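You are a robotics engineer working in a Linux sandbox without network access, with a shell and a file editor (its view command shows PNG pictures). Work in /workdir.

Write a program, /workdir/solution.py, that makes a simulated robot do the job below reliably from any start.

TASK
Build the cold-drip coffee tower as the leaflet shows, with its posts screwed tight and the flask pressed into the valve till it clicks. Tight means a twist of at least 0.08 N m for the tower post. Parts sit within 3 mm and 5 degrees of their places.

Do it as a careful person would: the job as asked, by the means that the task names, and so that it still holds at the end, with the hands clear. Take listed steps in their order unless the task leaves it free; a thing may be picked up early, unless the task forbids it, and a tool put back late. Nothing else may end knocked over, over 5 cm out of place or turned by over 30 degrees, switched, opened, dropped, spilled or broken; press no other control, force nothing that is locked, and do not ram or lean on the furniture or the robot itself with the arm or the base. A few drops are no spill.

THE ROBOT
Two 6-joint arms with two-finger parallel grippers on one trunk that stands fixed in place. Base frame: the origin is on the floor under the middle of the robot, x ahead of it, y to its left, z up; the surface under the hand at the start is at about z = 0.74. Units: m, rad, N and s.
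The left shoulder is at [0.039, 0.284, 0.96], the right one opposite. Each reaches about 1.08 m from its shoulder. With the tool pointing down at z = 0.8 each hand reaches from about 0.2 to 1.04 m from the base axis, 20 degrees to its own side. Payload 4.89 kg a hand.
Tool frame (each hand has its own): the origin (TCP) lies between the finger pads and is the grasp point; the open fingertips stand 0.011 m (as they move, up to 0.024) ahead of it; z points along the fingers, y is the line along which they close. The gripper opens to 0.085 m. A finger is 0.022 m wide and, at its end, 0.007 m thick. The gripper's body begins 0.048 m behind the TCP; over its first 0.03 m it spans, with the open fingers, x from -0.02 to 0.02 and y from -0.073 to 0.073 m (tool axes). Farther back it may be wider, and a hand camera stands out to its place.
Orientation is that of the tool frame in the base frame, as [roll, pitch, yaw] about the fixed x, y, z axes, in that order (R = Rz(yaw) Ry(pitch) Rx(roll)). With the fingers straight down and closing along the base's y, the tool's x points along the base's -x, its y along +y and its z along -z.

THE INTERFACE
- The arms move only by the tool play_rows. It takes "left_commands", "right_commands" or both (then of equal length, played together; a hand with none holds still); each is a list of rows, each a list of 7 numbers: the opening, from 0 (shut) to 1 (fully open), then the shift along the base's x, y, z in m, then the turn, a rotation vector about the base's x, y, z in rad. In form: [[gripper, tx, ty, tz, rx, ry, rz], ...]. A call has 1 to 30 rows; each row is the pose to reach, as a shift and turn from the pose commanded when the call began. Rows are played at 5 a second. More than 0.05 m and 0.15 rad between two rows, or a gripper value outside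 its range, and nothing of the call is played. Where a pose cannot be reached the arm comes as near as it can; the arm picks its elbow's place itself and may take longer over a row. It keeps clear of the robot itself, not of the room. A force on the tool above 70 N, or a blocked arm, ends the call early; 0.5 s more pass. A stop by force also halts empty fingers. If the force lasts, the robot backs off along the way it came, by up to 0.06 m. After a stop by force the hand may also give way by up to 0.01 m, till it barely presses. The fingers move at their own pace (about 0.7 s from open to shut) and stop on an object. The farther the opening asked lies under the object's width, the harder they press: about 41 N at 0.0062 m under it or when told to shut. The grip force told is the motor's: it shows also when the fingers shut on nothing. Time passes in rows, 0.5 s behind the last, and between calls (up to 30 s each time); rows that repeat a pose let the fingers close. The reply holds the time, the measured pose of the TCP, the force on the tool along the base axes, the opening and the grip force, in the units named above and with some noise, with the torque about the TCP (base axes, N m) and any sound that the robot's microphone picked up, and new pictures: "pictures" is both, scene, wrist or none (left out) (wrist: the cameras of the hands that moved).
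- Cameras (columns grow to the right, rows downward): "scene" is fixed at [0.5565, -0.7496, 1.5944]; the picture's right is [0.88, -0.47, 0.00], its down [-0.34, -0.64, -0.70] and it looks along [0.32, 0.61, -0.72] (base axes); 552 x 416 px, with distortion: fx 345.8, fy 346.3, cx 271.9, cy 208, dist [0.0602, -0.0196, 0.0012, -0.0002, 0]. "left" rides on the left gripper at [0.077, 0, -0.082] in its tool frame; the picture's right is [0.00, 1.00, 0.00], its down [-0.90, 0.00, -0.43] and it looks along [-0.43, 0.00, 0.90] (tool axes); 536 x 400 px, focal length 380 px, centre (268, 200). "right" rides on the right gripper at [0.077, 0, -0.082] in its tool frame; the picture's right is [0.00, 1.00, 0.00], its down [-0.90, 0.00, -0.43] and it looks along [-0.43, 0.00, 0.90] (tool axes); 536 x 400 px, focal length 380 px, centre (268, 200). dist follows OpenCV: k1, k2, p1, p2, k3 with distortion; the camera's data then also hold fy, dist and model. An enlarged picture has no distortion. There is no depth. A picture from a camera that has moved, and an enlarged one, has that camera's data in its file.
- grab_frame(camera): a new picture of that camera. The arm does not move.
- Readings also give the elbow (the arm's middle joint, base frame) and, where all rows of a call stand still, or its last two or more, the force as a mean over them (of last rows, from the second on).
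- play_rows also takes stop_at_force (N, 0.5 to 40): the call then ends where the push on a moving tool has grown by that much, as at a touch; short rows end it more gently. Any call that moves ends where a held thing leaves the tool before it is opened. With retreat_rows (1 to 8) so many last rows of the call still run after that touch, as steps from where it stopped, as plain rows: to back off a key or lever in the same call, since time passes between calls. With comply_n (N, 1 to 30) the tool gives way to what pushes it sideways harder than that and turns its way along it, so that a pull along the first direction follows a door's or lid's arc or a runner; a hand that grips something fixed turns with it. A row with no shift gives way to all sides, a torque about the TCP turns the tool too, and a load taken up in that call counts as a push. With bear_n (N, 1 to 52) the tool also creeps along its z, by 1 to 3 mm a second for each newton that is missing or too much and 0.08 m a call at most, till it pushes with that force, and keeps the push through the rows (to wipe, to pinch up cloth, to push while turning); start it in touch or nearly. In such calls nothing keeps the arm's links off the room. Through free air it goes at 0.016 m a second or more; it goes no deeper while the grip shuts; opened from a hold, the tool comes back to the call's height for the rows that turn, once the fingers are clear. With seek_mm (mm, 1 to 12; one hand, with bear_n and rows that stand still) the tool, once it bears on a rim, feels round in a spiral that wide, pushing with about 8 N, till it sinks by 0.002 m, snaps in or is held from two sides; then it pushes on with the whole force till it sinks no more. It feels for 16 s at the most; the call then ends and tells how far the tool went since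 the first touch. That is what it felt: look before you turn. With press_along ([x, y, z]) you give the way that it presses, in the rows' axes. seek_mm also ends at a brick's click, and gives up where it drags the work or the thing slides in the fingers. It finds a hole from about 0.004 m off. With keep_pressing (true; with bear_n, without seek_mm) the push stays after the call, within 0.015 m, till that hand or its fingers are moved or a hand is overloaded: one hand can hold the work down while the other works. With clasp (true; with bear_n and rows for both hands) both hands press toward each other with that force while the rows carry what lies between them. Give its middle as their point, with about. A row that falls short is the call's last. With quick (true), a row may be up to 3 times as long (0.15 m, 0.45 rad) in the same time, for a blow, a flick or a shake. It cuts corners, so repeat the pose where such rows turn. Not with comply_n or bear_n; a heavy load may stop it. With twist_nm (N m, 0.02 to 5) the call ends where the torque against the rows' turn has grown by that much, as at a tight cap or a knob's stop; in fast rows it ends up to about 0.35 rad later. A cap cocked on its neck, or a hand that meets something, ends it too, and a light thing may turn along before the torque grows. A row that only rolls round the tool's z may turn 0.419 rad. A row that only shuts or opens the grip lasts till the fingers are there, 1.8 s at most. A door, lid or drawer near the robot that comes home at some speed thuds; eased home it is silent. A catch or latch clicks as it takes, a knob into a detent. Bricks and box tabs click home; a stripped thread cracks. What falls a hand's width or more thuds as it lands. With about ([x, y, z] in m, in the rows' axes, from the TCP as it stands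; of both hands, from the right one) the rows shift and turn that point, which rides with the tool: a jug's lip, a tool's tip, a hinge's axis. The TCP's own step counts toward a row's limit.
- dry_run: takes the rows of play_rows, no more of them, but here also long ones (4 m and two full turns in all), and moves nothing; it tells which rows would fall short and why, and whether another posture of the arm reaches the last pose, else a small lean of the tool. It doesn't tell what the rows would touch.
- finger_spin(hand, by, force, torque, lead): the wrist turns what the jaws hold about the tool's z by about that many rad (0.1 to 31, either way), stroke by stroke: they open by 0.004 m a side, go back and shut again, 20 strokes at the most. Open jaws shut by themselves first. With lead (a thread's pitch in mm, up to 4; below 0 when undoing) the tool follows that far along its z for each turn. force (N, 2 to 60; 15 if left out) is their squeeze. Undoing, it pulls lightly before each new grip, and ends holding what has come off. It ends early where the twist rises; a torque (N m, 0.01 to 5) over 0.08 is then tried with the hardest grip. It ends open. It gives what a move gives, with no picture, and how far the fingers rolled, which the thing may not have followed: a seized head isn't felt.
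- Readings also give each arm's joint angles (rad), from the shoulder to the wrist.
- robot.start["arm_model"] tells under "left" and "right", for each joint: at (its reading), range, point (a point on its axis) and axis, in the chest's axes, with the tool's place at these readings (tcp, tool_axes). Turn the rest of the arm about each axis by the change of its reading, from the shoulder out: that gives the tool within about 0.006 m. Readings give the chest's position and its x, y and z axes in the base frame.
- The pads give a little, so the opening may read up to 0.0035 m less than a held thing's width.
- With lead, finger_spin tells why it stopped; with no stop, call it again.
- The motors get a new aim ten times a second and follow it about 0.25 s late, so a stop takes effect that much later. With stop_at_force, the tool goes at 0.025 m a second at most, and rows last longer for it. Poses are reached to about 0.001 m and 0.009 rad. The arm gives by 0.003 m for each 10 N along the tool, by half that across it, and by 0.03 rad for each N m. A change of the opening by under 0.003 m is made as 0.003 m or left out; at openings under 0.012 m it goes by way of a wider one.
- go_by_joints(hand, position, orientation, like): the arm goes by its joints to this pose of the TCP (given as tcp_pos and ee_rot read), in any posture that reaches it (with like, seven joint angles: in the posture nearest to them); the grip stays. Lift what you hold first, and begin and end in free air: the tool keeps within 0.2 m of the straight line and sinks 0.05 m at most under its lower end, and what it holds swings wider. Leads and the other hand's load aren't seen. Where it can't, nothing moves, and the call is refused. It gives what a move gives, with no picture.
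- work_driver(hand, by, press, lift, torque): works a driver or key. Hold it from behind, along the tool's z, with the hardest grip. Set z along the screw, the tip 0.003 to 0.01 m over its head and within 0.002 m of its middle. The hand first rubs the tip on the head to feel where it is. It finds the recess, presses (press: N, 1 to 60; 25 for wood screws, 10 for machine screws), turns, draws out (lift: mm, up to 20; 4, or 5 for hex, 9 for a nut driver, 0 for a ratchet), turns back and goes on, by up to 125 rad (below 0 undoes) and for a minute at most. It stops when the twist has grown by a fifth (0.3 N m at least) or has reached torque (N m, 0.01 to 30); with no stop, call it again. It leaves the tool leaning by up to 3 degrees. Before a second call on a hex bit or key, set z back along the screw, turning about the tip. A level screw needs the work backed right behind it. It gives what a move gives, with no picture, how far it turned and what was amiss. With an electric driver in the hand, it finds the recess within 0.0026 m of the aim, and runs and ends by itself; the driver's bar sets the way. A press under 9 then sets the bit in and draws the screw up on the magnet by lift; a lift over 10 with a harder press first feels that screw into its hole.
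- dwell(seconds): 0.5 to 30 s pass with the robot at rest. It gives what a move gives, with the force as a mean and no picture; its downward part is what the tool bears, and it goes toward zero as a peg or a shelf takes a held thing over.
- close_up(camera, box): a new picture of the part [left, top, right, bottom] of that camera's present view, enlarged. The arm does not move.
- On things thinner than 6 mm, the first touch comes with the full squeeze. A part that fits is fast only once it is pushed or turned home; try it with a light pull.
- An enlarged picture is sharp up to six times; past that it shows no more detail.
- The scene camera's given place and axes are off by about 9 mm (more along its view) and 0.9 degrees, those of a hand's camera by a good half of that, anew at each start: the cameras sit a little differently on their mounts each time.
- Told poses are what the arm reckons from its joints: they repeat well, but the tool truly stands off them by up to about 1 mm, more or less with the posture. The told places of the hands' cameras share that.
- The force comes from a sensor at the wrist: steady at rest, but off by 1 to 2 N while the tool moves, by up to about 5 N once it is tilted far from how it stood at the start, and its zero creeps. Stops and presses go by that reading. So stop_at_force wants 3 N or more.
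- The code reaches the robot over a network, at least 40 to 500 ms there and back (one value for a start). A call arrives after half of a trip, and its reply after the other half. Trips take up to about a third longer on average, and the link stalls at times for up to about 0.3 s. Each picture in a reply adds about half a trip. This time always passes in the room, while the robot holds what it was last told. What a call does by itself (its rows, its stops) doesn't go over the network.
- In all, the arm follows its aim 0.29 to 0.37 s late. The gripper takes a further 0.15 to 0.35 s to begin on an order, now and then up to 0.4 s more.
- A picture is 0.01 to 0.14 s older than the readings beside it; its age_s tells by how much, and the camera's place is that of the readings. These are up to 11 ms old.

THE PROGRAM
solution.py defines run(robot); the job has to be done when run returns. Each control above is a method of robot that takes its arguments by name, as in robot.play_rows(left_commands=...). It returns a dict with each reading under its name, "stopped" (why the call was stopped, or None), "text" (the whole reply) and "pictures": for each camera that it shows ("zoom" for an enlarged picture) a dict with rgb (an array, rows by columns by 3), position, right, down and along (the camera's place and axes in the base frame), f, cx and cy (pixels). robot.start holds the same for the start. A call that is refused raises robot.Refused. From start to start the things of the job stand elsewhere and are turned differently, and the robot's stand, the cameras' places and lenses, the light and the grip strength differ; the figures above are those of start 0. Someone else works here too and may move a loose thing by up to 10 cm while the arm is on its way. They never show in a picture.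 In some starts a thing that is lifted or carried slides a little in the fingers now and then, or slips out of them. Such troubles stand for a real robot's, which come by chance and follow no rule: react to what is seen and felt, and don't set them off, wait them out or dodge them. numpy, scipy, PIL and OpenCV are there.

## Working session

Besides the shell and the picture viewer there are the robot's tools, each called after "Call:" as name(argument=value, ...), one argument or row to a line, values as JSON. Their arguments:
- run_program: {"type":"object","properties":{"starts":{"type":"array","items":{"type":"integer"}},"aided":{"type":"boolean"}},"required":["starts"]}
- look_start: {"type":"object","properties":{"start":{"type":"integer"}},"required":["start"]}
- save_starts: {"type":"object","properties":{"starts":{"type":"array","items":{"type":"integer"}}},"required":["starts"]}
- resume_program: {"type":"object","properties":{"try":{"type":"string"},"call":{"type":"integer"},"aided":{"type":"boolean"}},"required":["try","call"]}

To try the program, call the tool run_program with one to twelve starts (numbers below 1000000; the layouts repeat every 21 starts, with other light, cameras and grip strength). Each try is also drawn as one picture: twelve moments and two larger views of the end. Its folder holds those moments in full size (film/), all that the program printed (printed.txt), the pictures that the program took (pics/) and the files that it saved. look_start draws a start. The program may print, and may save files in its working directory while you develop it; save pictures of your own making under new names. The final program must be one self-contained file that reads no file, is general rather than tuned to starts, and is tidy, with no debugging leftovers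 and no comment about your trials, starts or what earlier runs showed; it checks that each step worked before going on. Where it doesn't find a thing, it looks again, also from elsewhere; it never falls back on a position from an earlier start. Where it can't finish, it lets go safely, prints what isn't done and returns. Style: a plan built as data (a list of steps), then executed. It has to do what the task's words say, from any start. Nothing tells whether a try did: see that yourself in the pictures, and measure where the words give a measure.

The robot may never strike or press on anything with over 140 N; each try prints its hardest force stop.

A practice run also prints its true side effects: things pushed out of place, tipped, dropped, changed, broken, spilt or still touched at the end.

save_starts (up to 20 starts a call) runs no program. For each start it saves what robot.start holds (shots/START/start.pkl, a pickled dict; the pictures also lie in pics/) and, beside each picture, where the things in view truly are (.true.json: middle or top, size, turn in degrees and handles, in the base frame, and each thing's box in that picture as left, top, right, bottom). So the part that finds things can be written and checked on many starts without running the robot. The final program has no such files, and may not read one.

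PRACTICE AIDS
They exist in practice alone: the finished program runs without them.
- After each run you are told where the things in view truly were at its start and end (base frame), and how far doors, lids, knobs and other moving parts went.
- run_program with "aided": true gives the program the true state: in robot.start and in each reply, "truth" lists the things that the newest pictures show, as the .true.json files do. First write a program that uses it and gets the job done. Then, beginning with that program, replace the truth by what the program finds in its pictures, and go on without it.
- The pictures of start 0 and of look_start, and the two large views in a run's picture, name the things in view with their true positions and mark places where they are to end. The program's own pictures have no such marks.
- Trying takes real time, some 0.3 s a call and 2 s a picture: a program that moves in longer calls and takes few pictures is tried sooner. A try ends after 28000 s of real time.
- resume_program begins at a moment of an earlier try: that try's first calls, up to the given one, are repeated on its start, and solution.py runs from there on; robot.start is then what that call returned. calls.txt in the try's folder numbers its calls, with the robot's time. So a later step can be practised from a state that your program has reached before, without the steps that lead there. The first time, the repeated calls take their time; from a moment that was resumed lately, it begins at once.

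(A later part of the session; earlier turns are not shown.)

```bash
cd /workdir; cat src/f_bench.py src/g_grips.py
```

```text
# ---------------------------------------------------------------- what is on the table

STOCK = [BASE, FULL_RACK, LARGE_HOLDER, SMALL_HOLDER, FLASK, CARAFE, CUP, LID, FUNNEL, SPREADER, VALVE,
         FINIAL, FINIAL, FINIAL, BLOCK]
LANDMARKS = (BASE, LARGE_HOLDER, SMALL_HOLDER, LID, FUNNEL, SPREADER, FINIAL)
GRID = np.stack(np.meshgrid(np.arange(0.4, 1.3, 0.005), np.arange(-0.95, 1.0, 0.005), [TABLE]), -1)[:, :, 0]


def stances(kind, fallen=False):
    """How a part is put out, and how else it may come to rest. The flask and the posts stand in their stands."""
    upright = kind.resting(0).shifted({FLASK: 0.0055, POST: 0.006}.get(kind, 0) * UP)
    return [upright] + [stance for stance in kind.stances if stance.tilt > 0.01 and (fallen or kind is FLASK)]


def largest_patch(cells):
    """The convex outline of the largest patch of grid cells."""
    cells = cv2.morphologyEx(cells.astype(np.uint8), cv2.MORPH_OPEN, np.ones((3, 3)))
    _, labels, stats, _ = cv2.connectedComponentsWithStats(cells)
    if len(stats) < 2:
        return np.zeros((0, 2))
    hull = cv2.convexHull(GRID[labels == 1 + stats[1:, 4].argmax()][:, :2].astype(np.float32))
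    return cv2.approxPolyDP(hull, 0.006, True)[:, 0].astype(float)


def outward(polygon):
    sides = np.roll(polygon, -1, 0) - polygon
    return sides[:, ::-1] * [1, -1] / norm(sides, axis=1)[:, None]


@dataclass
class Bench:
    """The things, the table's edge, and how often each arm and grip has led to trouble in the present step."""
    things: list = field(default_factory=list)
    edge: np.ndarray = None
    shunned: Counter = field(default_factory=Counter)

    def all(self, kind):
        return [thing for thing in self.things if thing.kind is kind]

    def present(self, *without):
        return [thing for thing in self.things if thing.state != 'lost' and thing not in without]

    def drums(self, *without):
        return np.vstack([np.zeros((0, 8))] + [thing.drums() for thing in self.present(*without) if thing.state != 'held'])

    def margin(self, points):
        """How far inside the table's edge the points are."""
        return ((self.edge * outward(self.edge)).sum(1) - points[..., :2] @ outward(self.edge).T).min(-1)

    def is_possible(self, kind, poses):
        """Which poses lie over the table, clear of the leaflet, and rest on the table or on something else."""
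        middles, skin = (poses @ Pose(kind.middle)).p, poses.place(kind.skin)
        resting = np.minimum(depth_outside(skin, self.drums()), skin[..., 2] - TABLE).min(1) < 0.012
        clear = [depth_outside(middles, leaflet.drums()) > 0.015 for leaflet in self.all(LEAFLET)]
        return np.all([resting, self.margin(middles) > 0] + clear, 0)

    def map_table(self, views):
        """Finds the table's edge, and the leaflet by its lower edge."""
        table, white = (np.array([view.sample(view.shade(colour), GRID) for view in views]) > 0.7
                        for colour in ('table', 'white'))
        self.edge = largest_patch(table.any(0))
        if len(self.edge) < 3:
            raise Trouble('the table is not in view')
        paper = (white.sum(0) > 2 * (table & ~white).sum(0)) & (self.margin(GRID) > -0.1)
        paper = largest_patch(cv2.morphologyEx(paper.astype(np.uint8), cv2.MORPH_CLOSE, np.ones((4, 4))))
        if len(paper) > 2:
            side = np.argmax(norm(np.roll(paper, -1, 0) - paper, axis=1) * (outward(paper)[:, 0] < -0.85))
            frame = Pose(np.r_[paper[side], TABLE], yawed(bearing(-outward(paper)[side])))
            back, along = frame.R[:2, :2].T @ (paper - paper[side]).T
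            middle = (along[back < 0.04].min() + along[back < 0.04].max()) / 2
            self.things = [thing for thing in self.things if thing.kind is not LEAFLET]
            self.things.append(Thing(LEAFLET, frame @ Pose(np.array([0, middle, 0])), 'fixed'))

    def missing(self):
        kinds = list(STOCK)
        for thing in self.things:
            if thing.kind not in (POST, LEAFLET):
                kinds.remove(FULL_RACK if thing.kind is RACK else thing.kind)
        return kinds

    def take_stock(self, views):
        """Adds the parts that these views show for the first time. The base tells roughly how the cameras sit."""
        for kind in self.missing():
            search = Search(kind, views, self.present())
            thing = search.best(stances(kind), self.is_possible, least=0.1 if kind is BASE else 0.3)
            if thing and kind is FULL_RACK:
                self.things += [Thing(POST, thing.pose @ Pose(place)) for place in RACK_PLACES]
                self.things.append(Thing(RACK, thing.pose, 'fixed'))
            elif thing:
                self.things.append(Thing(kind, thing.pose, 'fixed' if kind is BLOCK else 'loose'))
            if kind is BASE:
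                if not thing:
                    return
                self.calibrate(views, (16, 8, 4))
                search.refit(self.things[-1], stances(BASE))

    def calibrate(self, views, reaches=(8, 4, 2)):
        """Finds how the cameras sit on their mounts, from parts that they saw in several poses of the wrist."""
        bodies = [loose_body(thing) for thing in self.present() if thing.kind in LANDMARKS]
        fit(bodies, views, self.present(), reaches, list(dict.fromkeys(view.arm for view in views)))

    def refit(self, views):
        for thing in self.present(*self.all(LEAFLET)):
            Search(thing.kind, views, self.present(thing)).refit(thing, stances(thing.kind))

    def search(self, thing, views):
        """Looks for a part anywhere in these views, also leaning or on top of others, and tells whether it's there."""
        kind, known = thing.kind, self.present(thing)
        fallen = kind is not BASE
        tops = {round(other.pose.place(other.kind.points)[:, 2].max() - TABLE, 2)
                for other in known if other.kind.sides or other.state == 'built' and other.kind is not POST}
        others = [kind.resting(tilt) for tilt in np.linspace(0, np.pi, 19)]
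        others += [stance.shifted(top * UP) for stance in kind.stances for top in tops]
        found = Search(kind, views, known, fallen).best(stances(kind, fallen), self.is_possible, others * fallen)
        if found:
            thing.pose, thing.state = found.pose, 'loose'
        return bool(found)

    def review(self, thing, views):
        """Notes which of a fallen part's neighbours no longer fit their places."""
        for other in self.present(thing):
            ends = thing.pose.p, thing.pose.place(2 * thing.kind.middle)
            if other.state == 'loose' and self.gaps(ends[0], ends[1][None], other)[0] < 0.1:
                body = fit([loose_body(other)], views, self.present(), (8, 4, 2))
                if body.marks > 40 and body.merit < 0.35:
                    other.state = 'lost'

    def risk(self, low):
        """For a route with a load: a fall does more harm from higher up, and near the table's edge."""
        return lambda places: 1 + 20 * (places[:, 2] - low) + 20 * np.maximum(0.15 - self.margin(places), 0)

    def ceiling(self, point):
        """How high a hand has to rise from this point to be out from between the posts."""
        posts = [post for post in self.all(POST) if post.state == 'built']
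        among = posts and norm((point - self.all(BASE)[0].pose.p)[:2]) < BASE.radius + 0.01
        return TABLE + 0.35 if among else TABLE

    def gaps(self, starts, ends, thing):
        """How near the thing comes, seen from above, to each of some straight lines."""
        skin = thing.pose.place(thing.kind.skin)[:, None, :2]
        lines = (ends - starts)[..., :2]
        share = np.clip(((skin - starts[..., :2]) * lines).sum(-1) / ((lines ** 2).sum(-1) + 1e-9), 0, 1)
        return norm(skin - starts[..., :2] - share[..., None] * lines, axis=-1).min(0) - 0.003
# ---------------------------------------------------------------- choosing grips and places

TILTS = np.radians([0, 12, 25, 35, 45, 55, 65, 75, 90])
FROM_BELOW = np.radians([105, 115, 125, 135])
TIPPING = np.radians(60)
TAKING_PLAY, LEAVING_PLAY = 0.016, 0.009
STANDOFF, LONGEST_LEVER = 0.08, 0.08


@dataclass(eq=False)
class Grip:
    """The tool's pose in the part's frame, and the part's width between the pads."""
    tool: Pose
    width: float
    cost: float
    as_planned: bool = True


def grip_in(kind, zone, tilt, flip):
    """The pads' corners stay above the zone's floor, and off the table when the part lies or is upside down."""
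    along, across = abs(np.cos(tilt)), abs(np.sin(tilt))
    bite = 10 if tilt < 0.9 else np.clip((zone.width / 2 - 2.5 - 11 * along) / across, 3, 10)
    corner = bite * along + 11 * across
    height = kind.height / MM - 2.5 - corner if tilt in FROM_BELOW else zone.floor + corner
    R = pitched(tilt) @ FINGERS_DOWN @ yawed(flip)
    tool = Pose(np.array([zone.out, 0, height]) * MM + (bite * MM - fingertip(zone.width * MM)) * R[:, 2], R)
    return Grip(tool, zone.width * MM, kind.zones.index(zone) / 2 + abs(tilt) * (0.6 if flip else 1.2) + (10 - bite) / 5)


@cache
def grips(kind):
    """Grips that lean about the line of the jaws, with the camera under or over the hand, the best first."""
    tilts = np.r_[TILTS, -TILTS[1:4] if kind.sides else [] if kind is POST else FROM_BELOW]
    return sorted((grip_in(kind, zone, tilt, flip) for zone in kind.zones for tilt in tilts
                   for flip in ((0, np.pi) if tilt or kind.sides else (0,))), key=lambda grip: grip.cost)


def awkwardness(space, lines):
    """For each tool pose of some stacks that are passed in turn: more for little room or reach, infinite for none."""
    slack = np.min([joint_slack(posture(space.side, tools)[0]) for tools in lines], 0)
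    cost = np.where(slack > 0.06, 6 * np.maximum(0.35 - slack, 0) + 0.05 / (0.5 + slack.clip(0)), np.inf)
    for tools in lines:
        left = np.flatnonzero(cost < np.inf)
        gaps = space.clearance(tools[left])
        cost[left] += np.where(gaps > 0.001, 3 * np.maximum(1 - gaps / 0.018, 0) ** 2 / len(lines), np.inf)
    return cost


class Stop:
    """A pose at which a part is to be taken or left, among the things that stand on the bench by then."""

    def __init__(self, bench, thing, pose, taking, sink=0.0):
        self.kind, self.pose, self.taking, self.sink = thing.kind, pose, taking, sink
        self.others, self.own = bench.drums(thing), Thing(thing.kind, pose).drums()
        self.ceiling, self.shunned, self.known = bench.ceiling(pose.place(thing.kind.middle)), bench.shunned, {}

    def rise(self, grip):
        """How far off the hand begins to come in, and ends going out."""
        return max(STANDOFF, self.sink + 0.045, self.ceiling - (self.pose @ grip.tool).p[2])

    def lift(self, grip):
        """How far above this pose the part is carried: no higher than clears what it stands on or in."""
        if not self.sink and self.ceiling == TABLE:
            for lift in (0.032, 0.055):
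                if depth_outside(self.pose.shifted(lift * UP).place(self.kind.points), self.others).min() > 0.015:
                    return lift
        return self.rise(grip)

    def options(self, side, grip):
        """The part's poses here as it is turned about its axis, with this grip's cost and the wrist's roll for each."""
        if (side, grip) not in self.known:
            poses = self.pose.spun(np.linspace(0, 2 * np.pi, self.kind.sides or 120, endpoint=False))
            tools, rise = poses @ grip.tool, self.rise(grip)
            play = TAKING_PLAY if self.taking else LEAVING_PLAY
            spheres = hand_spheres(grip.width + play, play)
            steps = np.linspace(0, rise, 2 + int(rise / 0.03))
            cost = awkwardness(Space(side, self.others, spheres), [tools.shifted(step * UP) for step in steps])
            cost[norm((tools.p - self.pose.place(self.kind.middle))[:, :2], axis=1) > LONGEST_LEVER] = np.inf
            cost += 6 * np.abs(tools.R[:, 2, 1])
            left = np.flatnonzero((cost < np.inf) & grip.as_planned)
            away = -tools.axis[left] if self.taking else UP
            cost[left] += awkwardness(Space(side, np.vstack([self.others, self.own]), spheres),
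                                      [tools[left].shifted(step * away) for step in steps])
            self.known[side, grip] = poses, cost / 2, wrist_roll(side, tools)
        return self.known[side, grip]


@dataclass
class Move:
    """The part's pose at the start is turned about its axis to suit the grip."""
    side: str
    grip: Grip
    pose: Pose
    start: Stop
    end: Stop
    cost: float


def wrist_roll(side, tools):
    return np.nan_to_num(posture(side, tools)[0][:, 5])


def rolling_cost(angles):
    return 0.03 * np.abs(angles) + 0.3 * np.maximum(np.abs(angles) - 2, 0)


def plan_move(start, end):
    """The best arm and grip for taking a part from one stop to the other, or None."""
    best, least = None, np.inf
    for grip, side in product(grips(start.kind), SIDES):
        cost = grip.cost + start.shunned[side, grip]
        if cost < least and cost + end.options(side, grip)[1].min() < least:
            (poses, taking, rolls), (_, leaving, later_rolls) = start.options(side, grip), end.options(side, grip)
            costs = cost + taking + (leaving + rolling_cost(rolls[:, None] - later_rolls)).min(1)
            if costs.min() < least:
                best, least = Move(side, grip, poses[costs.argmin()], start, end, costs.min()), costs.min()
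    return best


def leaving_tilt(thing):
    """How a part is left on the table. One that is upside down is left leaning, from where it drops onto its foot."""
    return thing.kind.leans[0] if thing.kind.leans else TIPPING if thing.pose.tilt > 2.4 else 0


def free_spots(bench, thing, site, tilt):
    """Poses on the table for a part, clear of the other things and of the base's way to its site, near ones first."""
    base, rest = bench.all(BASE)[0], thing.kind.resting(tilt)
    rest = rest.shifted(-rest.place(thing.kind.middle) * [1, 1, 0])
    radius = norm(rest.place(thing.kind.points)[:, :2], axis=1).max()
    headings = np.radians([0, 45, -45, 180, 90, -90, 135, -135] if tilt > 0.1 else [0])
    spots = GRID[::3, ::3].reshape(-1, 3)
    spots = spots[bench.margin(spots) > radius + 0.025]
    room = np.min([bench.gaps(spots, spots, other) for other in bench.present(thing)]
                  + [norm(spots - point, axis=1) - BASE.radius - 0.02 for point in np.linspace(base.pose.p, site, 9)], 0)
    room -= radius
    far = np.min([norm((spots - shoulder(side))[:, :2], axis=1) for side in SIDES], 0)
    cost = norm(spots - thing.middle, axis=1) + 8 * np.maximum(0.055 - room, 0) + 3 * np.maximum(far - 0.8, 0)
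    cost += 2 * np.maximum(0.1 - bench.margin(spots), 0)
    cost[room < 0.015] = np.inf
    for _ in range(6 if tilt > 0.1 else 20):
        if cost.min() == np.inf:
            return
        spot = spots[cost.argmin()]
        cost[norm(spots - spot, axis=1) < 0.06] = np.inf
        ahead = bearing(spot - min(map(shoulder, SIDES), key=lambda joint: norm(spot - joint)))
        yield from (Pose(spot * [1, 1, 0], yawed(ahead + heading)) @ rest for heading in headings)


def choose_site(bench):
    """Where the base is to stand: in easy reach of both arms, with few things in its way."""
    base = bench.all(BASE)[0]
    sites = GRID.reshape(-1, 3)
    sites = np.vstack([base.pose.p, sites[(np.abs(sites[:, :2] - [0.7, 0]) < [0.16, 0.22]).all(1)]])
    left, right = (norm((sites - shoulder(side))[:, :2], axis=1) for side in ('left', 'right'))
    cost = norm(sites - base.pose.p, axis=1) + 60 * (np.maximum(left - 0.79, 0) + np.maximum(right - 0.765, 0))
    for angle in base.pose.yaw + THIRDS:
        posts = sites + HOLE_CIRCLE * MM * level(angle)
        cost += 100 * np.maximum(np.min([norm((posts - shoulder(side))[:, :2], axis=1) for side in SIDES], 0) - 0.82, 0)
    cost += 300 * np.maximum(BASE.radius + 0.01 - bench.margin(sites), 0)
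    for thing in bench.present(base):
        lack = crowding(bench, thing, sites)
        cost += 600 * lack if thing.state == 'fixed' else (lack > 0) * (2.5 if thing.kind is FLASK else 0.5)
    return sites[cost.argmin()]


def crowding(bench, thing, sites):
    """By how much a thing is too near to the base's way to each site, or to the tower that is to stand there."""
    start = bench.all(BASE)[0].pose.p
    on_the_way = min(0.012, bench.gaps(start, start[None], thing)[0] - BASE.radius - 0.003)
    return np.maximum(0, BASE.radius + np.maximum(on_the_way - bench.gaps(start, sites, thing),
                                                  0.025 - bench.gaps(sites, sites, thing)))
```

```bash
cd /workdir; cat src/h_hands.py src/j_plan.py
```

```text
# ---------------------------------------------------------------- looking, taking and leaving

SAFE_HEIGHT = 1.14
SQUEEZE = 0.009
STANDING = [0.002, 0.002, FIRM, FIRM, FIRM, FIRM]


def parking(side):
    return Pose(np.array([0.45, 0.55 * SIDES[side], SAFE_HEIGHT]), FINGERS_DOWN)


def survey_poses(side):
    sign, far = SIDES[side], pitched(0.45) @ FINGERS_DOWN @ yawed(2.6 * SIDES[side])
    return [Pose(np.array([x, y * sign, SAFE_HEIGHT]), R) for x, y, R in (
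        (0.6, 0.45, FINGERS_DOWN), (0.6, 0.13, FINGERS_DOWN), (0.82, 0.1, yawed(-0.35 * sign) @ far), (0.84, 0.42, far))]


def backed(tool, distance):
    return tool.shifted(-distance * tool.axis)


def between_pads(hold, grip):
    """A part's pose in the tool's frame, once the jaws have centred it and turned it square to their pads."""
    square = Pose(np.zeros(3), swing(hold.R @ grip.tool.R[:, 1], np.eye(3)[1])) @ hold
    return square.shifted([0, -square.place(grip.tool.p)[1], 0])


class Hands:
    """Both arms at the bench. One works while the other is parked."""

    def __init__(self, robot):
        self.arms, self.bench = {side: Arm(robot, side) for side in SIDES}, Bench()
        self.just_found, self.last_grip = set(), None

    def space(self, arm, *without):
        spheres = hand_spheres(max(arm.width, arm.opening))
        if arm.load:
            skin = arm.hold.place(arm.load.kind.skin)
            spheres = np.vstack([spheres, np.c_[skin, np.full(len(skin), 0.004)]])
        return Space(arm.side, self.bench.drums(*without), spheres)

    def route(self, arm, goal):
        space = self.space(arm)
        path = find_route(space, arm.aim, goal, arm.load and self.bench.risk(min(arm.aim.p[2], goal.p[2])))
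        arm.follow(path, np.clip(0.8 * space.clearance(path)[1:], 0.008, 0.04))

    def park(self, *arms):
        for arm in arms:
            if norm(arm.pose.p - parking(arm.side).p) > 0.02:
                self.route(arm, parking(arm.side))

    def travel(self, arm, goal):
        self.park(*[other for other in self.arms.values() if other is not arm])
        self.route(arm, goal)

    def check_way(self, arm, poses, *without):
        """Makes sure that the hand has room to go straight through these poses."""
        space = Space(arm.side, self.bench.drums(*without), hand_spheres(arm.width))
        if min(space.clearance(straight(start, end)).min() for start, end in zip([arm.aim] + poses, poses)) < -0.002:
            raise Trouble('no room for the %s hand' % arm.side)

    def leave(self, arm):
        """Goes back out of a tight place by the way it came."""
        if arm.way_out:
            path, arm.way_out = straight(arm.aim, arm.way_out, 0.005), None
            arm.follow(path, np.interp(norm(path.p[1:] - path.p[0], axis=1), [0.01, 0.05], [0.006, 0.02]))

    def look(self, arm):
        """Takes a picture, and notes any loose part that has gone from its place."""
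        view = arm.look()
        for thing in self.bench.present():
            if thing.state == 'loose' and view.lacks(thing):
                thing.state = 'lost'
                say('gone:', thing.kind.name)  # DEV
        return view

    def look_at(self, point, distance, tilts=(0.0, 0.3, 0.6), unlike=()):
        """Looks at a point, from another side than in the given views."""
        turns = np.array([yawed(heading) @ pitched(tilt) @ FINGERS_DOWN @ yawed(roll) for tilt in tilts
                          for heading in np.arange(16) * np.pi / 8 for roll in np.arange(8) * np.pi / 4])
        cameras = Pose(point - distance * turns[:, :, 2], turns)
        tools, options = cameras @ CAMERA.inverse(), []
        sight_lines = point - np.linspace(0.06, distance, 12)[:, None, None] * cameras.axis
        cost = 20 * np.maximum(0.02 - depth_outside(sight_lines, self.bench.drums()).min(0), 0)
        cost += sum(6 * np.maximum(cameras.axis @ view.camera.axis - 0.75, 0) for view in unlike)
        cost[tools.p[:, 0] < 0.42] = np.inf
        for arm in self.arms.values():
            arm.opening = FULL_OPENING
            space = self.space(arm)
            total = cost + awkwardness(space, [tools]) + 10 * (space.clearance(tools) < ROOMY)
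            total += norm(tools.p - arm.pose.p, axis=1) + 0.1 * norm(turn_of(tools.R @ arm.pose.R.T), axis=1)
            options.append((total.min(), arm, tools[total.argmin()]))
        least, arm, tool = min(options, key=lambda option: option[0])
        if least > 10:
            raise Trouble('no place to look from')
        self.travel(arm, tool)
        return self.look(arm)

    def find_again(self, thing):
        """Looks for a part where it was last, and then all over the table."""
        last = np.r_[thing.middle[:2].clip([0.6, -0.5], [0.95, 0.6]), TABLE]
        places = [np.array([x, y, TABLE]) for x in (0.65, 0.92) for y in (-0.45, -0.15, 0.15, 0.5)]
        views = []
        for place in [last, last] + sorted(places, key=lambda place: norm(place - last)):
            views.append(self.look_at(place, 0.42, unlike=views[-1:]))
            if len(views) > 1 and self.bench.search(thing, views[-6:]) and self.study(thing, views):
                return
        raise Trouble('the %s is nowhere in view' % thing.kind.name)

    def study(self, thing, views):
        """Adds close views of a part from three sides, and tells whether they bear out how it seems to lie."""
        for _ in range(2):
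            seeming, close = Thing(thing.kind, thing.pose), []
            for share, tilts in ((0.5, (0.3, 0.6, 0.8)), (1.5, (0.3, 0.6, 0.8)), (1, (0.0, 0.3, 0.6))):
                point = seeming.pose.place(share * thing.kind.middle)
                close.append(self.look_at(point, 0.2 + thing.kind.height / 3, tilts, close))
            views += close
            thing.state = 'lost'
            if not self.bench.search(thing, close):
                return False
            say('found again', thing.kind.name, thing.middle, 'tilt', np.degrees(thing.pose.tilt), 'moved', norm(thing.middle - seeming.middle) / MM)  # DEV
            verify(self, thing, close)  # DEV
            if norm(thing.middle - seeming.middle) < 0.03:
                break
        self.bench.review(thing, close)
        self.just_found.add(thing)
        return True

    def locate(self, thing, view):
        """Fits a part in a close view. If it isn't where it was, the move has to be planned anew."""
        near, far = Thing(thing.kind, thing.pose), Thing(thing.kind, thing.pose)
        merits = [fit([loose_body(ghost)], [view], self.bench.present(thing), reaches).merit
                  for ghost, reaches in ((near, (4, 2)), (far, (16, 8, 4, 2)))]
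        ghost = far if merits[1] > merits[0] + 0.05 else near
        say('locate', thing.kind.name, (ghost.pose.p - thing.pose.p) / MM, 'tilt', np.degrees(thing.pose.tilt), *merits, 'merit', max(merits))  # DEV
        show(view, [ghost], self.bench.present(thing))  # DEV
        if thing.state == 'lost' or max(merits) < 0.45 and thing not in self.just_found:
            thing.state = 'lost'
            raise Trouble('the %s is not where it was' % thing.kind.name)
        if max(merits) >= 0.45:
            shift, thing.pose = norm(ghost.middle - thing.middle), ghost.pose
            if shift > 0.008:
                raise Trouble('the %s has shifted' % thing.kind.name)

    def check_hold(self, arm, view):
        """Takes up any slide or swing of the load since it was last seen, and tells whether it moved far."""
        skin, arm.hold = arm.hold.place(arm.load.kind.skin), arm.imprint.follow(view) @ arm.hold
        moved = norm(arm.hold.place(arm.load.kind.skin) - skin, axis=1).max()
        say('  hold', arm.imprint.likeness, *(['SLID', moved / MM, 'tilt', np.degrees((arm.pose @ arm.hold).tilt)] if moved > 1e-4 else []))  # DEV
        if moved > 0.004:
            arm.grip = replace(arm.grip, tool=arm.hold.inverse(), as_planned=False)
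        arm.load.pose = arm.pose @ arm.hold
        show(view, [arm.load], self.bench.present(arm.load))  # DEV
        return moved > 0.004

    def take(self, thing, move):
        arm, grip = self.arms[move.side], move.grip
        thing.pose, rise, self.last_grip = move.pose, move.start.rise(grip), (move.side, grip)
        say('take', thing.kind.name, arm.side, 'tilt', np.degrees(np.arccos(-grip.tool.R[2, 2])), 'under' if grip.tool.R[2, 0] <= 0 else 'over')  # DEV
        arm.opening = grip.width + TAKING_PLAY
        self.travel(arm, backed(thing.pose @ grip.tool, rise))
        self.locate(thing, self.look(arm))
        tool = thing.pose @ grip.tool
        self.check_way(arm, [backed(tool, rise), tool, tool.shifted(rise * UP)], thing)
        arm.way_out = backed(tool, rise)
        arm.shift(arm.way_out)
        if arm.feel(tool, 6):
            thing.state = 'lost'
            raise Trouble('the fingers met something on their way to the %s' % thing.kind.name)
        arm.set_opening(grip.width - SQUEEZE)
        say('  width', arm.width / MM, 'force', arm.force)  # DEV
        if not -0.005 < arm.width - grip.width < 0.002:
            arm.set_opening(grip.width + TAKING_PLAY)
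            thing.state = 'lost'
            raise Trouble('the fingers did not close on the %s' % thing.kind.name)
        arm.load, arm.grip, arm.origin, arm.sounds, thing.state = thing, grip, thing.pose, '', 'held'
        arm.hold = between_pads(arm.pose.inverse() @ thing.pose, grip)
        self.learn_hold(arm)
        arm.way_out = arm.aim.shifted(move.start.lift(grip) * UP)
        self.leave(arm)
        return arm

    def learn_hold(self, arm):
        """Sees how a part that still stands sits in the fingers, and lets go of it if that isn't as it should be."""
        view, thing, fits = arm.look(), arm.load, []
        for shift in (0, -0.004, 0.004, -0.008, 0.008):
            ghost = Thing(thing.kind, (arm.pose @ arm.hold).shifted(shift * np.cross(arm.pose.R[:, 1], UP)))
            body = fit([Body([ghost], STANDING, Pose(ghost.middle))], [view], self.bench.present(thing), (6, 3, 2))
            fits.append((body.merit, arm.pose.inverse() @ ghost.pose))
        merit, seen = max(fits, key=lambda found: found[0] + 0.1 * (found is fits[0]))
        say('  stands', merit, (seen.p - arm.hold.p) / MM, *['%.2f' % f[0] for f in fits])  # DEV
        show(view, [Thing(thing.kind, arm.pose @ seen)], self.bench.present(thing))  # DEV
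        if merit < 0.3 or norm(seen.p - arm.hold.p) > 0.004:
            self.let_go(arm)
            thing.state = 'lost'
            raise Trouble('the %s sat askew in the fingers' % thing.kind.name)
        arm.hold = arm.hold.shifted((seen.p - arm.hold.p) * [1, 0, 1] * (merit > 0.4))
        arm.imprint = Imprint(view, seen, thing.kind)

    def let_go(self, arm):
        thing, arm.load = arm.load, None
        thing.state = 'loose'
        arm.set_opening(arm.width + LEAVING_PLAY)
        self.leave(arm)

    def carry(self, arm, stop):
        """Takes the load to above a stop, anew if it has slid on the way. Gives its pose there and the last picture."""
        for _ in range(4):
            poses, costs, rolls = stop.options(arm.side, arm.grip)
            if costs.min() == np.inf:
                break
            pose = poses[np.argmin(costs + rolling_cost(rolls - wrist_roll(arm.side, stacked([arm.aim]))))]
            tool = pose @ arm.hold.inverse()
            self.travel(arm, tool.shifted(stop.lift(arm.grip) * UP))
            view = self.look(arm)
            if not self.check_hold(arm, view):
                arm.way_out = tool.shifted(stop.rise(arm.grip) * UP)
                return pose, view
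        raise Trouble('the %s has slid too far in the fingers' % arm.load.kind.name)

    def set_down(self, arm, stop):
        """Feels the load down onto the table. If it can't stay as it is left, it has to be looked for."""
        thing, (pose, _) = arm.load, self.carry(arm, stop)
        arm.shift(arm.holding_at(Pose(np.r_[pose.p[:2], thing.pose.p[2]], pose.R)))
        tool = arm.holding_at(pose)
        if not arm.feel(tool.shifted(0.006 * UP)):
            arm.feel(tool.shifted(-0.008 * UP), 3.5, 0.0015)
        say('set down', thing.kind.name, pose.p, np.degrees(pose.tilt), (thing.pose.p - pose.p) / MM)  # DEV
        if thing.pose.p[2] - pose.p[2] > 0.02:
            raise Trouble('the %s met something above the table' % thing.kind.name)
        self.let_go(arm)
        thing.pose = alike(thing, pose)
        if thing.settled(stances(thing.kind, True))[1] > 0.002:
            thing.state = 'lost'

    def put_back(self, arm):
        """Sets the load down where it was taken from, or else on a free spot."""
        thing, site = arm.load, self.bench.all(BASE)[0].pose.p
        spots = (free_spots(self.bench, thing, site, tilt) for tilt in (leaving_tilt(thing), thing.pose.tilt))
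        for pose in chain([arm.origin], *spots):
            try:
                return self.set_down(arm, Stop(self.bench, thing, pose, False))
            except Slipped:
                raise
            except Trouble:
                self.leave(arm)
        raise Trouble('no place to put the %s down' % thing.kind.name)

# ---------------------------------------------------------------- the leaflet's steps

FIT, SCREW = Builder.fit_part, Builder.screw_post
PLAN = [
    Step('find the parts', Builder.survey),
    Step('set the base in its place', Builder.place_base),
    Step('stand the first post in its hole', FIT, POST, BASE, height=20, inside=4, corner=0),
    Step('screw the first post tight', SCREW),
    Step('stand the second post in its hole', FIT, POST, BASE, height=20, inside=4, corner=1),
    Step('screw the second post tight', SCREW),
    Step('stand the third post in its hole', FIT, POST, BASE, height=20, inside=4, corner=2),
    Step('screw the third post tight', SCREW),
    Step('put the carafe in the recess', FIT, CARAFE, BASE, height=18, inside=6),
    Step('put the funnel on the carafe', FIT, FUNNEL, CARAFE, height=92.5, inside=7),
    Step('slide the large holder down the posts', FIT, LARGE_HOLDER, POST, height=134.5, inside=162.5),
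    Step('put the cup in the large holder', FIT, CUP, LARGE_HOLDER, height=-3, inside=18),
    Step('lay the spreader in the cup', FIT, SPREADER, CUP, height=73.5, inside=24),
    Step('put the small holder on the posts', FIT, SMALL_HOLDER, POST, height=270, inside=27),
    Step('cap the first post', FIT, FINIAL, POST, height=285, inside=12, corner=0),
    Step('cap the second post', FIT, FINIAL, POST, height=285, inside=12, corner=1),
    Step('cap the third post', FIT, FINIAL, POST, height=285, inside=12, corner=2),
    Step('put the valve in the small holder', FIT, VALVE, SMALL_HOLDER, height=-9, inside=24),
    Step('press the flask into the valve till it clicks', FIT, FLASK, VALVE, height=31, inside=20),
    Step('put the lid on the flask', FIT, LID, FLASK, height=117, inside=8),
    Step('move the hands clear', Builder.stand_back),
]
ATTEMPTS = 7


def run(robot):
    builder, attempts = Builder(robot, PLAN), dict.fromkeys(PLAN, 0)
    restore(builder)  # DEV
    while len(builder.done) < len(PLAN) and not any(arm.load for arm in builder.arms.values()):
        step = next(step for step in PLAN if step not in builder.done)
        if attempts[step] == ATTEMPTS:
            break
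        attempts[step] += 1
        checkpoint(builder, step)  # DEV
        try:
            builder.done[step] = step.action(builder, step)
            builder.just_found.clear()
            builder.bench.shunned.clear()
        except (Trouble, ValueError, LookupError) as trouble:
            print('%s: %s' % (step.words, trouble))
            say('TROUBLE', trouble, '' if isinstance(trouble, Trouble) else __import__('traceback').format_exc())  # DEV
            builder.recover()
    undone = [step.words for step in PLAN if step not in builder.done]
    if undone:
        builder.give_up()
        print('not done:', '; '.join(undone))
```

```bash
cd /workdir; head -c 29000 src/i_build.py
```

```text
# ---------------------------------------------------------------- building

LEAD, THREAD_DEPTH, FEWEST_RADIANS = 1.25, 3.5 * MM, 15
TIGHT, WIDE, EASY, HARDEST_PRESS = 0.14, 0.07, 4.0, 58
RECESS_FLOOR = TABLE + 0.018


@dataclass(eq=False)
class Step:
    """A part goes onto another, with its lowest point so high above the other's. The last stretch is inside."""
    words: str
    action: object
    part: Kind = None
    onto: Kind = None
    height: float = 0
    inside: float = 0
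    corner: int = None


def bearers(bench, step):
    """The built parts that take the step's part."""
    things = [thing for thing in bench.all(step.onto) if thing.state == 'built']
    if step.onto is POST:
        base = bench.all(BASE)[0].pose
        things.sort(key=lambda post: (bearing(base.inverse().place(post.pose.p)) + 1) % (2 * np.pi))
        return things if step.corner is None else things[step.corner:step.corner + 1]
    return things


def goal(bench, step):
    things = bearers(bench, step)
    middle = np.mean([thing.pose.p for thing in things], 0)
    frame = Pose(middle + step.height * MM * UP, yawed(bearing(things[0].pose.p - middle)))
    if step.part is POST:
        return frame.shifted(HOLE_CIRCLE * MM * level(things[0].pose.yaw + THIRDS[step.corner]))
    return frame


def tower_stop(bench, step, thing):
    return Stop(bench, thing, goal(bench, step), False, step.inside * MM)


def next_part(bench, step):
    """A part for the step. Of several, one that has fallen comes first, then one that the others don't hem in."""
    return min((thing for thing in bench.all(step.part) if thing.state != 'built'),
               key=lambda thing: (thing.pose.tilt < 0.2, thing.pose.p[1] + thing.pose.p[0] / 2))


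def foresee(bench, site, plan):
    """For each step that fits a part: the step, its part and the bench as it will be by then."""
    copies = {thing: Thing(thing.kind, thing.pose, thing.state) for thing in bench.things}
    later = replace(bench, things=list(copies.values()))
    base = later.all(BASE)[0]
    base.pose, base.state = Pose(site, base.pose.R), 'built'
    for step in plan:
        if step.onto:
            part = next_part(later, step)
            yield step, next(thing for thing in copies if copies[thing] is part), later, part
            part.pose, part.state = goal(later, step), 'built'


def plan_relay(bench, thing, site, later, part, step):
    """A move to a free spot from which the part can go into the tower by the time of its step."""
    start, end = Stop(bench, thing, thing.pose, True), tower_stop(later, step, part)
    best, least, tilt = None, np.inf, leaving_tilt(thing)
    for count, pose in enumerate(free_spots(bench, thing, site, tilt) if plan_move(start, start) else ()):
        rest = Pose(np.r_[pose.place(thing.kind.middle)[:2], TABLE]) if tilt == TIPPING else pose
        onward = plan_move(Stop(later, part, rest, True), end)
        move = onward and plan_move(start, Stop(bench, thing, pose, False))
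        if move and move.cost + onward.cost < least:
            best, least = move, move.cost + onward.cost
        if least < EASY + 0.3 * count:
            break
    return best


def probe_offsets(spread):
    """Shifts at which a part is tried: none, then rings of that spacing."""
    rings = [(1, 6)] if spread == 0.001 else [(1, 6), (2, 12)] if spread else []
    return [np.zeros(3)] + [ring * spread * level(2 * np.pi * k / count) for ring, count in rings for k in range(count)]


class Builder(Hands):
    def __init__(self, robot, plan):
        super().__init__(robot)
        self.plan, self.done, self.tower_in_doubt, self.clicked = plan, {}, False, False

    def tower(self):
        return [thing for thing in self.bench.things if thing.state == 'built']

    def survey(self, step):
        bench, views = self.bench, []
        for arm in self.arms.values():
            arm.shift(Pose(np.r_[arm.pose.p[:2], max(SAFE_HEIGHT, arm.pose.p[2])], arm.pose.R), 0.04)
        bench.things = []
        for arm in self.arms.values():
            for pose in survey_poses(arm.side):
                self.travel(arm, pose)
                views.append(arm.look())
        bench.map_table(views)
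        bench.take_stock(views)
        bench.calibrate(views)
        for place in [(x, y, TABLE) for y in (-0.3, 0.0, 0.4) for x in (0.65, 0.9)]:
            if bench.missing():
                views.append(self.look_at(np.array(place), 0.5, (0.0, 0.3)))
                bench.take_stock(views)
        if set(bench.missing()) - {BLOCK}:
            raise Trouble('not in view: ' + ', '.join(kind.name for kind in bench.missing()))
        for arm in reversed(self.arms.values()):
            views += self.circle_base(arm)
        bench.calibrate(views)
        bench.refit(views)
        bench.calibrate(views)
        bench.map_table(views)
        audit(self)  # DEV

    def circle_base(self, arm):
        """Views of the base from near and far with the wrist rolled, which tell how the camera sits."""
        top, views = self.bench.all(BASE)[0].pose.p + BASE.height * UP, []
        tilts, headings = combinations(np.arange(0, 0.8, 0.1), np.arange(-0.9, 1, 0.3))
        leans = yawed(bearing(top - shoulder(arm.side)) + headings) @ pitched(tilts) @ FINGERS_DOWN
        for distance, roll in ((0.3, 2), (0.3, 0), (0.3, -2), (0.13, -2), (0.13, 0), (0.13, 2)):
            tools = backed(Pose(top, leans @ yawed(roll * SIDES[arm.side])), distance)
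            cost = awkwardness(self.space(arm), [tools]) + tilts + 0.1 * np.abs(headings)
            if cost.min() < 2:
                self.travel(arm, tools[cost.argmin()])
                views.append(arm.look())
        return views

    def find_lost(self):
        if self.tower_in_doubt:
            self.find_tower()
        for _ in self.bench.things:
            for thing in [thing for thing in self.bench.things if thing.state == 'lost'][:1]:
                self.find_again(thing)

    def find_tower(self):
        """Finds the base again, with all that is built on it. While it is bare, its site is chosen anew."""
        tower, base, views = self.tower(), self.bench.all(BASE)[0], []
        for _ in range(3):
            views.append(self.look_at(base.middle, 0.55, (0.0, 0.2, 0.4), views))
        found = Search(BASE, views, self.bench.present(*tower)).best(stances(BASE), self.bench.is_possible)
        if not found:
            raise Trouble('the tower is nowhere in view')
        change = alike(base, found.pose) @ base.pose.inverse()
        shift = norm(found.pose.p - base.pose.p)
        for thing in tower:
            thing.pose = change @ thing.pose
        self.tower_in_doubt = False
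        self.just_found.add(base)
        if tower == [base] and shift > 0.01:
            base.state = 'loose'
            raise Trouble('the base has been moved')

    def relay(self, thing, move):
        self.set_down(self.take(thing, move), move.end)

    def next_relay(self, site):
        """The next part to put aside, being in the base's way or out of reach once the tower stands, and its move."""
        hemmed_in = None
        for step, thing, later, part in foresee(self.bench, site, self.plan):
            if crowding(self.bench, thing, site[None])[0] > 0 and thing.kind is not POST or not plan_move(
                    Stop(later, part, part.pose, True), tower_stop(later, step, part)):
                move = plan_relay(self.bench, thing, site, later, part, step)
                if move:
                    return thing, move
                if crowding(self.bench, thing, site[None])[0] > 0:
                    hemmed_in = thing
        if hemmed_in:
            raise Trouble('no way to put the %s aside' % hemmed_in.kind.name)
        return None

    def place_base(self, step):
        """Clears a site that both arms reach, and slides the base there."""
        base, site = self.bench.all(BASE)[0], choose_site(self.bench)
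        say('site', site, 'from', base.pose.p)  # DEV
        for _ in range(20):
            self.find_lost()
            relay = self.next_relay(site)
            if relay:
                self.relay(*relay)
            elif norm(site - base.pose.p) > 0.008:
                self.slide_base(base, site)
            else:
                base.state = 'built'
                return base
        raise Trouble('the base did not get to its site')

    def slide_base(self, base, site):
        """Draws the base along by its recess, with the fingers shut."""
        way = (site - base.pose.p) / norm(site - base.pose.p)
        tilts, headings, rolls = combinations(np.arange(0, 0.7, 0.1), np.arange(-1.2, 1.3, 0.3), np.arange(12) * np.pi / 6)
        options = []
        for arm in self.arms.values():
            turns = yawed(bearing(base.pose.p - shoulder(arm.side)) + headings) @ pitched(tilts) @ FINGERS_DOWN @ yawed(rolls)
            tips = np.linspace(base.pose.p + 0.014 * way, site + 0.026 * way, 5) + (RECESS_FLOOR - TABLE) * UP
            tips = np.vstack([tips, tips[[0, -1]] + STANDOFF * UP])
            cost = 2 * tilts + 0.3 * np.abs(np.sin(rolls)) + awkwardness(
                Space(arm.side, self.bench.drums(base), hand_spheres(0)), [backed(Pose(tip, turns), fingertip(0)) for tip in tips])
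            options.append((cost.min(), arm, backed(Pose(tips[0], turns[cost.argmin()]), fingertip(0))))
        least, arm, tool = min(options, key=lambda option: option[0])
        if least == np.inf:
            raise Trouble('the base is out of reach')
        arm.opening, before = 0.0, base.pose.p
        self.travel(arm, tool.shifted(STANDOFF * UP))
        self.locate(base, self.look(arm))
        if any(thing.state == 'lost' for thing in self.bench.things):
            return
        tool = tool.shifted(base.pose.p - before)
        arm.shift(tool.shifted(0.02 * UP))
        arm.way_out = tool.shifted(STANDOFF * UP)
        if not arm.feel(tool.shifted(-0.008 * UP), 4, 0.002) or arm.pose.p[2] > tool.p[2] + 0.004:
            base.state = 'lost'
            raise Trouble('the fingers did not find the recess')
        say('recess at', (arm.pose.p - tool.p) / MM, arm.side, 'tilt', np.degrees(np.pi - tool.tilt))  # DEV
        whole = site - base.pose.p + 0.012 * way
        count = int(norm(whole) / 0.004) + 1
        for rows in np.array_split(np.arange(count), count // 30 + 1):
            arm.rows([[*(whole * (row + 1) / count), 0, 0, 0] for row in range(len(rows))], bear_n=15, press_along=[0, 0, -1])
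        base.pose, arm.way_out = Pose(site, base.pose.R), arm.pose.shifted(STANDOFF * UP)
        self.leave(arm)
        if not self.bench.search(base, [self.look_at(site, 0.33, (0.0, 0.2))]):
            base.state = 'lost'
        say('base now', (base.pose.p - site) / MM)  # DEV

    def fit_part(self, step):
        """Seats a part in the tower, unless it has slipped right into its place."""
        for thing in self.bench.all(step.part):
            if thing.state == 'lost' and norm((thing.pose.p - goal(self.bench, step).p)[:2]) < 0.04:
                if self.confirm(thing, step, []):
                    return thing
        arm = self.fetch(step)
        thing = arm.load
        self.seat(arm, step, self.carry(arm, tower_stop(self.bench, step, thing))[1])
        if thing.kind is FLASK:
            self.press(arm)
        arm.nudge(0.0007 * UP)
        self.let_go(arm)
        if not self.confirm(thing, step, [self.look(arm)]):
            raise Trouble('the %s did not stay in its place' % thing.kind.name)
        return thing

    def fetch(self, step):
        """Takes the step's part in a grip that suits its place, by way of free spots if it has to be gripped anew."""
        bench = self.bench
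        for _ in range(4):
            self.find_lost()
            thing = next_part(bench, step)
            move = plan_move(Stop(bench, thing, thing.pose, True), tower_stop(bench, step, thing))
            if move:
                return self.take(thing, move)
            relay = plan_relay(bench, thing, bench.all(BASE)[0].pose.p, bench, thing, step)
            if not relay:
                break
            self.relay(thing, relay)
        thing.state = 'lost'
        raise Trouble('no grip takes the %s to its place' % thing.kind.name)

    def sight_tower(self, view, turned=False):
        """Fits the tower's place, and then its heading too, if the picture shows enough of it."""
        ghosts, base = {thing: Thing(thing.kind, thing.pose) for thing in self.tower()}, self.bench.all(BASE)[0]
        for yaw, reaches in ((FIRM, (12, 6)), (0.1, (8, 4, 2) if turned else (3, 2))):
            body = Body(list(ghosts.values()), [0.01, 0.01, FIRM, FIRM, FIRM, yaw], Pose(ghosts[base].pose.p))
            fit([body], [view], self.bench.present(*ghosts), reaches)
        say('  tower', (ghosts[base].pose.p - base.pose.p)[:2] / MM, np.degrees(wrapped(ghosts[base].pose.yaw - base.pose.yaw)), 'support', body.support, body.marks)  # DEV
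        show(view, list(ghosts.values()), self.bench.present(*ghosts))  # DEV
        if body.marks >= 35 and body.found:
            for thing, ghost in ghosts.items():
                thing.pose = ghost.pose
        elif body.marks >= 35 and base not in self.just_found:
            self.tower_in_doubt = True
            raise Trouble('the tower is not where it was')

    def aim_at(self, arm, step, view=None):
        """Looks at the load and the tower, and sets the load right above its place."""
        if not view:
            view = self.look(arm)
            self.check_hold(arm, view)
        if arm.imprint.likeness < 0.2:
            raise Trouble('the %s has turned in the fingers' % step.part.name)
        self.sight_tower(view)
        things = bearers(self.bench, step)
        place = goal(self.bench, step)
        if step.onto is not BASE:
            ghosts = [Thing(thing.kind, thing.pose) for thing in things]
            body = fit([Body(ghosts, STANDING, Pose(place.p))], [view], self.bench.present(*things), (3, 2))
            say('  bearer', (ghosts[0].pose.p - things[0].pose.p)[:2] / MM, 'merit', body.merit, body.marks)  # DEV
            show(view, ghosts, self.bench.present(*things))  # DEV
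            place = place.shifted((ghosts[0].pose.p - things[0].pose.p).clip(-0.0015, 0.0015) * (body.merit > 0.5))
        above = arm.holding_at(Pose(np.r_[place.p[:2], arm.load.pose.p[2]], place.R))
        self.check_way(arm, [above, arm.holding_at(place)])
        arm.shift(above)
        arm.way_out = Pose(np.r_[arm.aim.p[:2], arm.way_out.p[2]], arm.aim.R)
        return place

    def seat(self, arm, step, view):
        """Aims, from near by in the end, and feels the load into its place. After a miss it looks again."""
        hover = step.inside * MM + 0.05
        for spread in (0, 0.001, 0.0015, 0.0025):
            place, view = self.aim_at(arm, step, view), None
            if arm.load.pose.p[2] - place.p[2] > hover + 0.05:
                if arm.feel(arm.holding_at(place.shifted(hover * UP)), 6):
                    raise Trouble('the hand met the tower')
                place = self.aim_at(arm, step)
            if step.part is POST:
                self.gauge(arm, place)
            if any(self.lower(arm, place.shifted(offset), step) for offset in probe_offsets(spread)):
                return
            self.withdraw(arm, place.p[2] + hover)
        self.tower_in_doubt = True
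        raise Trouble('the %s does not go into its place' % step.part.name)

    def gauge(self, arm, place):
        """Touches the base beside the hole with the post, which tells how far it reaches below the fingers."""
        base = self.bench.all(BASE)[0].pose
        spot = Pose(base.p + 0.85 * (place.p - base.p) * [1, 1, 0] + BASE.height * UP)
        arm.shift(arm.holding_at(Pose(np.r_[spot.p[:2], arm.load.pose.p[2]])))
        if not arm.feel(arm.holding_at(spot.shifted(0.006 * UP))):
            if not arm.feel(arm.holding_at(spot.shifted(-0.03 * UP)), 4, 0.002):
                raise Trouble('the post does not reach the base')
        say('  gauge', (arm.load.pose.p - spot.p) / MM)  # DEV
        arm.hold = arm.hold.shifted((spot.p - arm.load.pose.p)[2] * arm.pose.R[2])
        arm.nudge(0.003 * UP)

    def lower(self, arm, place, step):
        """Lowers the load over this place and gives way to sideways pushes. Tells whether it went all the way."""
        def height():
            return arm.load.pose.p[2] - place.p[2]
        slack = min(0.003, step.inside * MM / 2) + 0.008 * (step.part is FLASK)
        arm.nudge((arm.holding_at(place).p - arm.aim.p) * [1, 1, 0])
        free, blocks = arm.force, 0
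        for _ in range(24):
            near = height() < 0.012
            touched = arm.feel(arm.aim.shifted(-(height() + 0.005 if near else min(height() - 0.008, 0.04)) * UP),
                               4, 0.002 if near else 0.004)
            arm.nudge(-0.001 * touched * UP)
            push = arm.force - free
            say('  lower', touched, (arm.load.pose.p - place.p) / MM, 'push', push, 'Tz', arm.torque[2])  # DEV
            blocked, sideways = touched and push[2] > 2, push * [1, 1, 0]
            if height() < (slack if blocked else -0.003):
                return True
            blocks += blocked
            on_posts = step.part.sides and height() < step.inside * MM - 0.006
            if blocks > (10 if on_posts else 3) or blocked and not on_posts and norm(sideways) < 1.2:
                break
            if norm(sideways) > 1.2:
                arm.nudge(0.0015 * blocked * UP + sideways * (0.0007 / norm(sideways) if blocked else 0.00015))
            if blocked and on_posts:
                arm.wiggle(min(0.001 + 0.0004 * blocks, 0.003), GIVE * (push[2] - 4))
        arm.nudge(0.003 * UP)
        return False

    def withdraw(self, arm, height):
        """Lifts the load to that height, with less force than would lift the tower. If it sticks, it is let go."""
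        for _ in range(6):
            if not arm.feel(arm.aim.shifted(max(0.001, height - arm.load.pose.p[2]) * UP), 6):
                return
            arm.nudge(-0.001 * UP)
            arm.wiggle(0.002, 0)
        thing = arm.load
        self.let_go(arm)
        thing.state = 'lost'
        raise Trouble('the %s is stuck' % thing.kind.name)

    def press(self, arm):
        """Presses the flask down till it clicks, and on till it is home. The push is kept upright as it grows."""
        free, enough = arm.force * [1, 1, 0], HARDEST_PRESS
        for _ in range(45):
            if not self.clicked and ('snap' in arm.sounds or 'click' in arm.sounds):
                self.clicked, enough = True, min(HARDEST_PRESS + 4, max(arm.force[2], 10) + 8)
            if arm.force[2] > enough:
                break
            arm.nudge(-0.0013 * UP + 0.0001 * (arm.force - free) * [1, 1, 0])
            say('  press', arm.load.pose.p, arm.force, arm.width / MM, arm.reply.get('heard'))  # DEV
        arm.shift(arm.aim.shifted(GIVE * max(arm.force[2], 0) * UP))
        if not self.clicked:
            raise Trouble('the flask did not click')

    def confirm(self, thing, step, views):
        """Tells whether a part is in its place, from the side too if the given view doesn't show that."""
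        thing.state = 'loose'
        for count in range(4):
            if count == len(views):
                point = goal(self.bench, step).place(thing.kind.middle)
                views.append(self.look_at(point, 0.3, (0.6, 0.9) if count % 2 else (0.4, 0.7), views))
                self.sight_tower(views[-1])
            thing.pose = alike(thing, goal(self.bench, step))
            ghost = Thing(thing.kind, thing.pose)
            body = fit([Body([ghost], STANDING, Pose(thing.pose.p))], views[-1:], self.bench.present(thing), (5, 3, 2))
            say('confirm', thing.kind.name, (ghost.pose.p - thing.pose.p) / MM, 'merit', body.merit, body.support, body.marks)  # DEV
            show(views[-1], [ghost], self.bench.present(thing))  # DEV
            if body.merit > 0.4 and norm(ghost.pose.p - thing.pose.p) < 0.004:
                thing.state = 'built' if thing.kind is not FLASK or self.clicked else 'loose'
                return thing.state == 'built'
        thing.state = 'lost'
        return False

    def screw_post(self, step):
        """Turns the post by its shaft till the twist rises. A rise before the thread has run in is tried again."""
        post, options = self.done[self.plan[self.plan.index(step) - 1]], []
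        tools = (post.pose @ grips(POST)[0].tool).spun(np.arange(24) * np.pi / 12)
        for arm in self.arms.values():
            cost = awkwardness(Space(arm.side, self.bench.drums(), hand_spheres(WIDE)), [tools])
            cost += norm(tools.p - arm.pose.p, axis=1) + 0.05 * norm(turn_of(tools.R @ arm.pose.R.T), axis=1)
            options.append((cost.min(), arm, tools[cost.argmin()]))
        least, arm, tool = min(options, key=lambda option: option[0])
        if least == np.inf:
            raise Trouble('the post is out of reach')
        arm.set_opening(WIDE)
        self.travel(arm, tool)
        stop, stops, rolled = None, 0, 0
        while rolled < 30 and stops < (1 if rolled > FEWEST_RADIANS else 3):
            stop = arm.call('finger_spin', hand=arm.side, by=31 - rolled, force=25, torque=TIGHT, lead=LEAD)
            stops, rolled = stops + bool(stop), rolled + max(abs(arm.reply['fingers rolled']), 1)
        say('screwed', arm.side, stop, rolled, (arm.pose.p - tool.p) / MM)  # DEV
        arm.set_opening(WIDE)
        if not stop or 'torque' not in stop:
            raise Trouble('the post did not come tight')
        post.pose = post.pose.shifted(-THREAD_DEPTH * UP)
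        self.sight_tower(self.look_at(self.bench.all(BASE)[0].middle, 0.48, (0.0, 0.2, 0.4)), turned=True)
        return post

    def stand_back(self, step):
        self.park(*self.arms.values())

    def recover(self):
        """Gets the hands clear, and puts a part that is still held back where it was taken from."""
        self.done = {step: thing for step, thing in self.done.items() if not thing or thing.state == 'built'}
        self.bench.shunned[self.last_grip] += 0.7
        for arm in list(self.arms.values()) * 2:
            if arm.load and arm.width < arm.opening + 0.002:
                arm.load.state, arm.load = 'lost', None
            try:
                if arm.load and arm.way_out:
                    self.withdraw(arm, arm.load.pose.p[2] + arm.way_out.p[2] - arm.pose.p[2])
                self.leave(arm)
                if arm.load:
                    self.put_back(arm)
            except Trouble as trouble:
                print('while getting clear:', trouble)

    def give_up(self):
        """Lowers a part that is still held till it touches, lets go of it, and moves the hands clear."""
        for arm in self.arms.values():
            with suppress(Trouble):
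                if arm.load:
                    arm.way_out = arm.aim
                    arm.feel(arm.aim.shifted((TABLE - arm.pose.p[2]) * UP), 3.5)
                    self.let_go(arm)
            with suppress(Trouble):
                self.park(arm)
```

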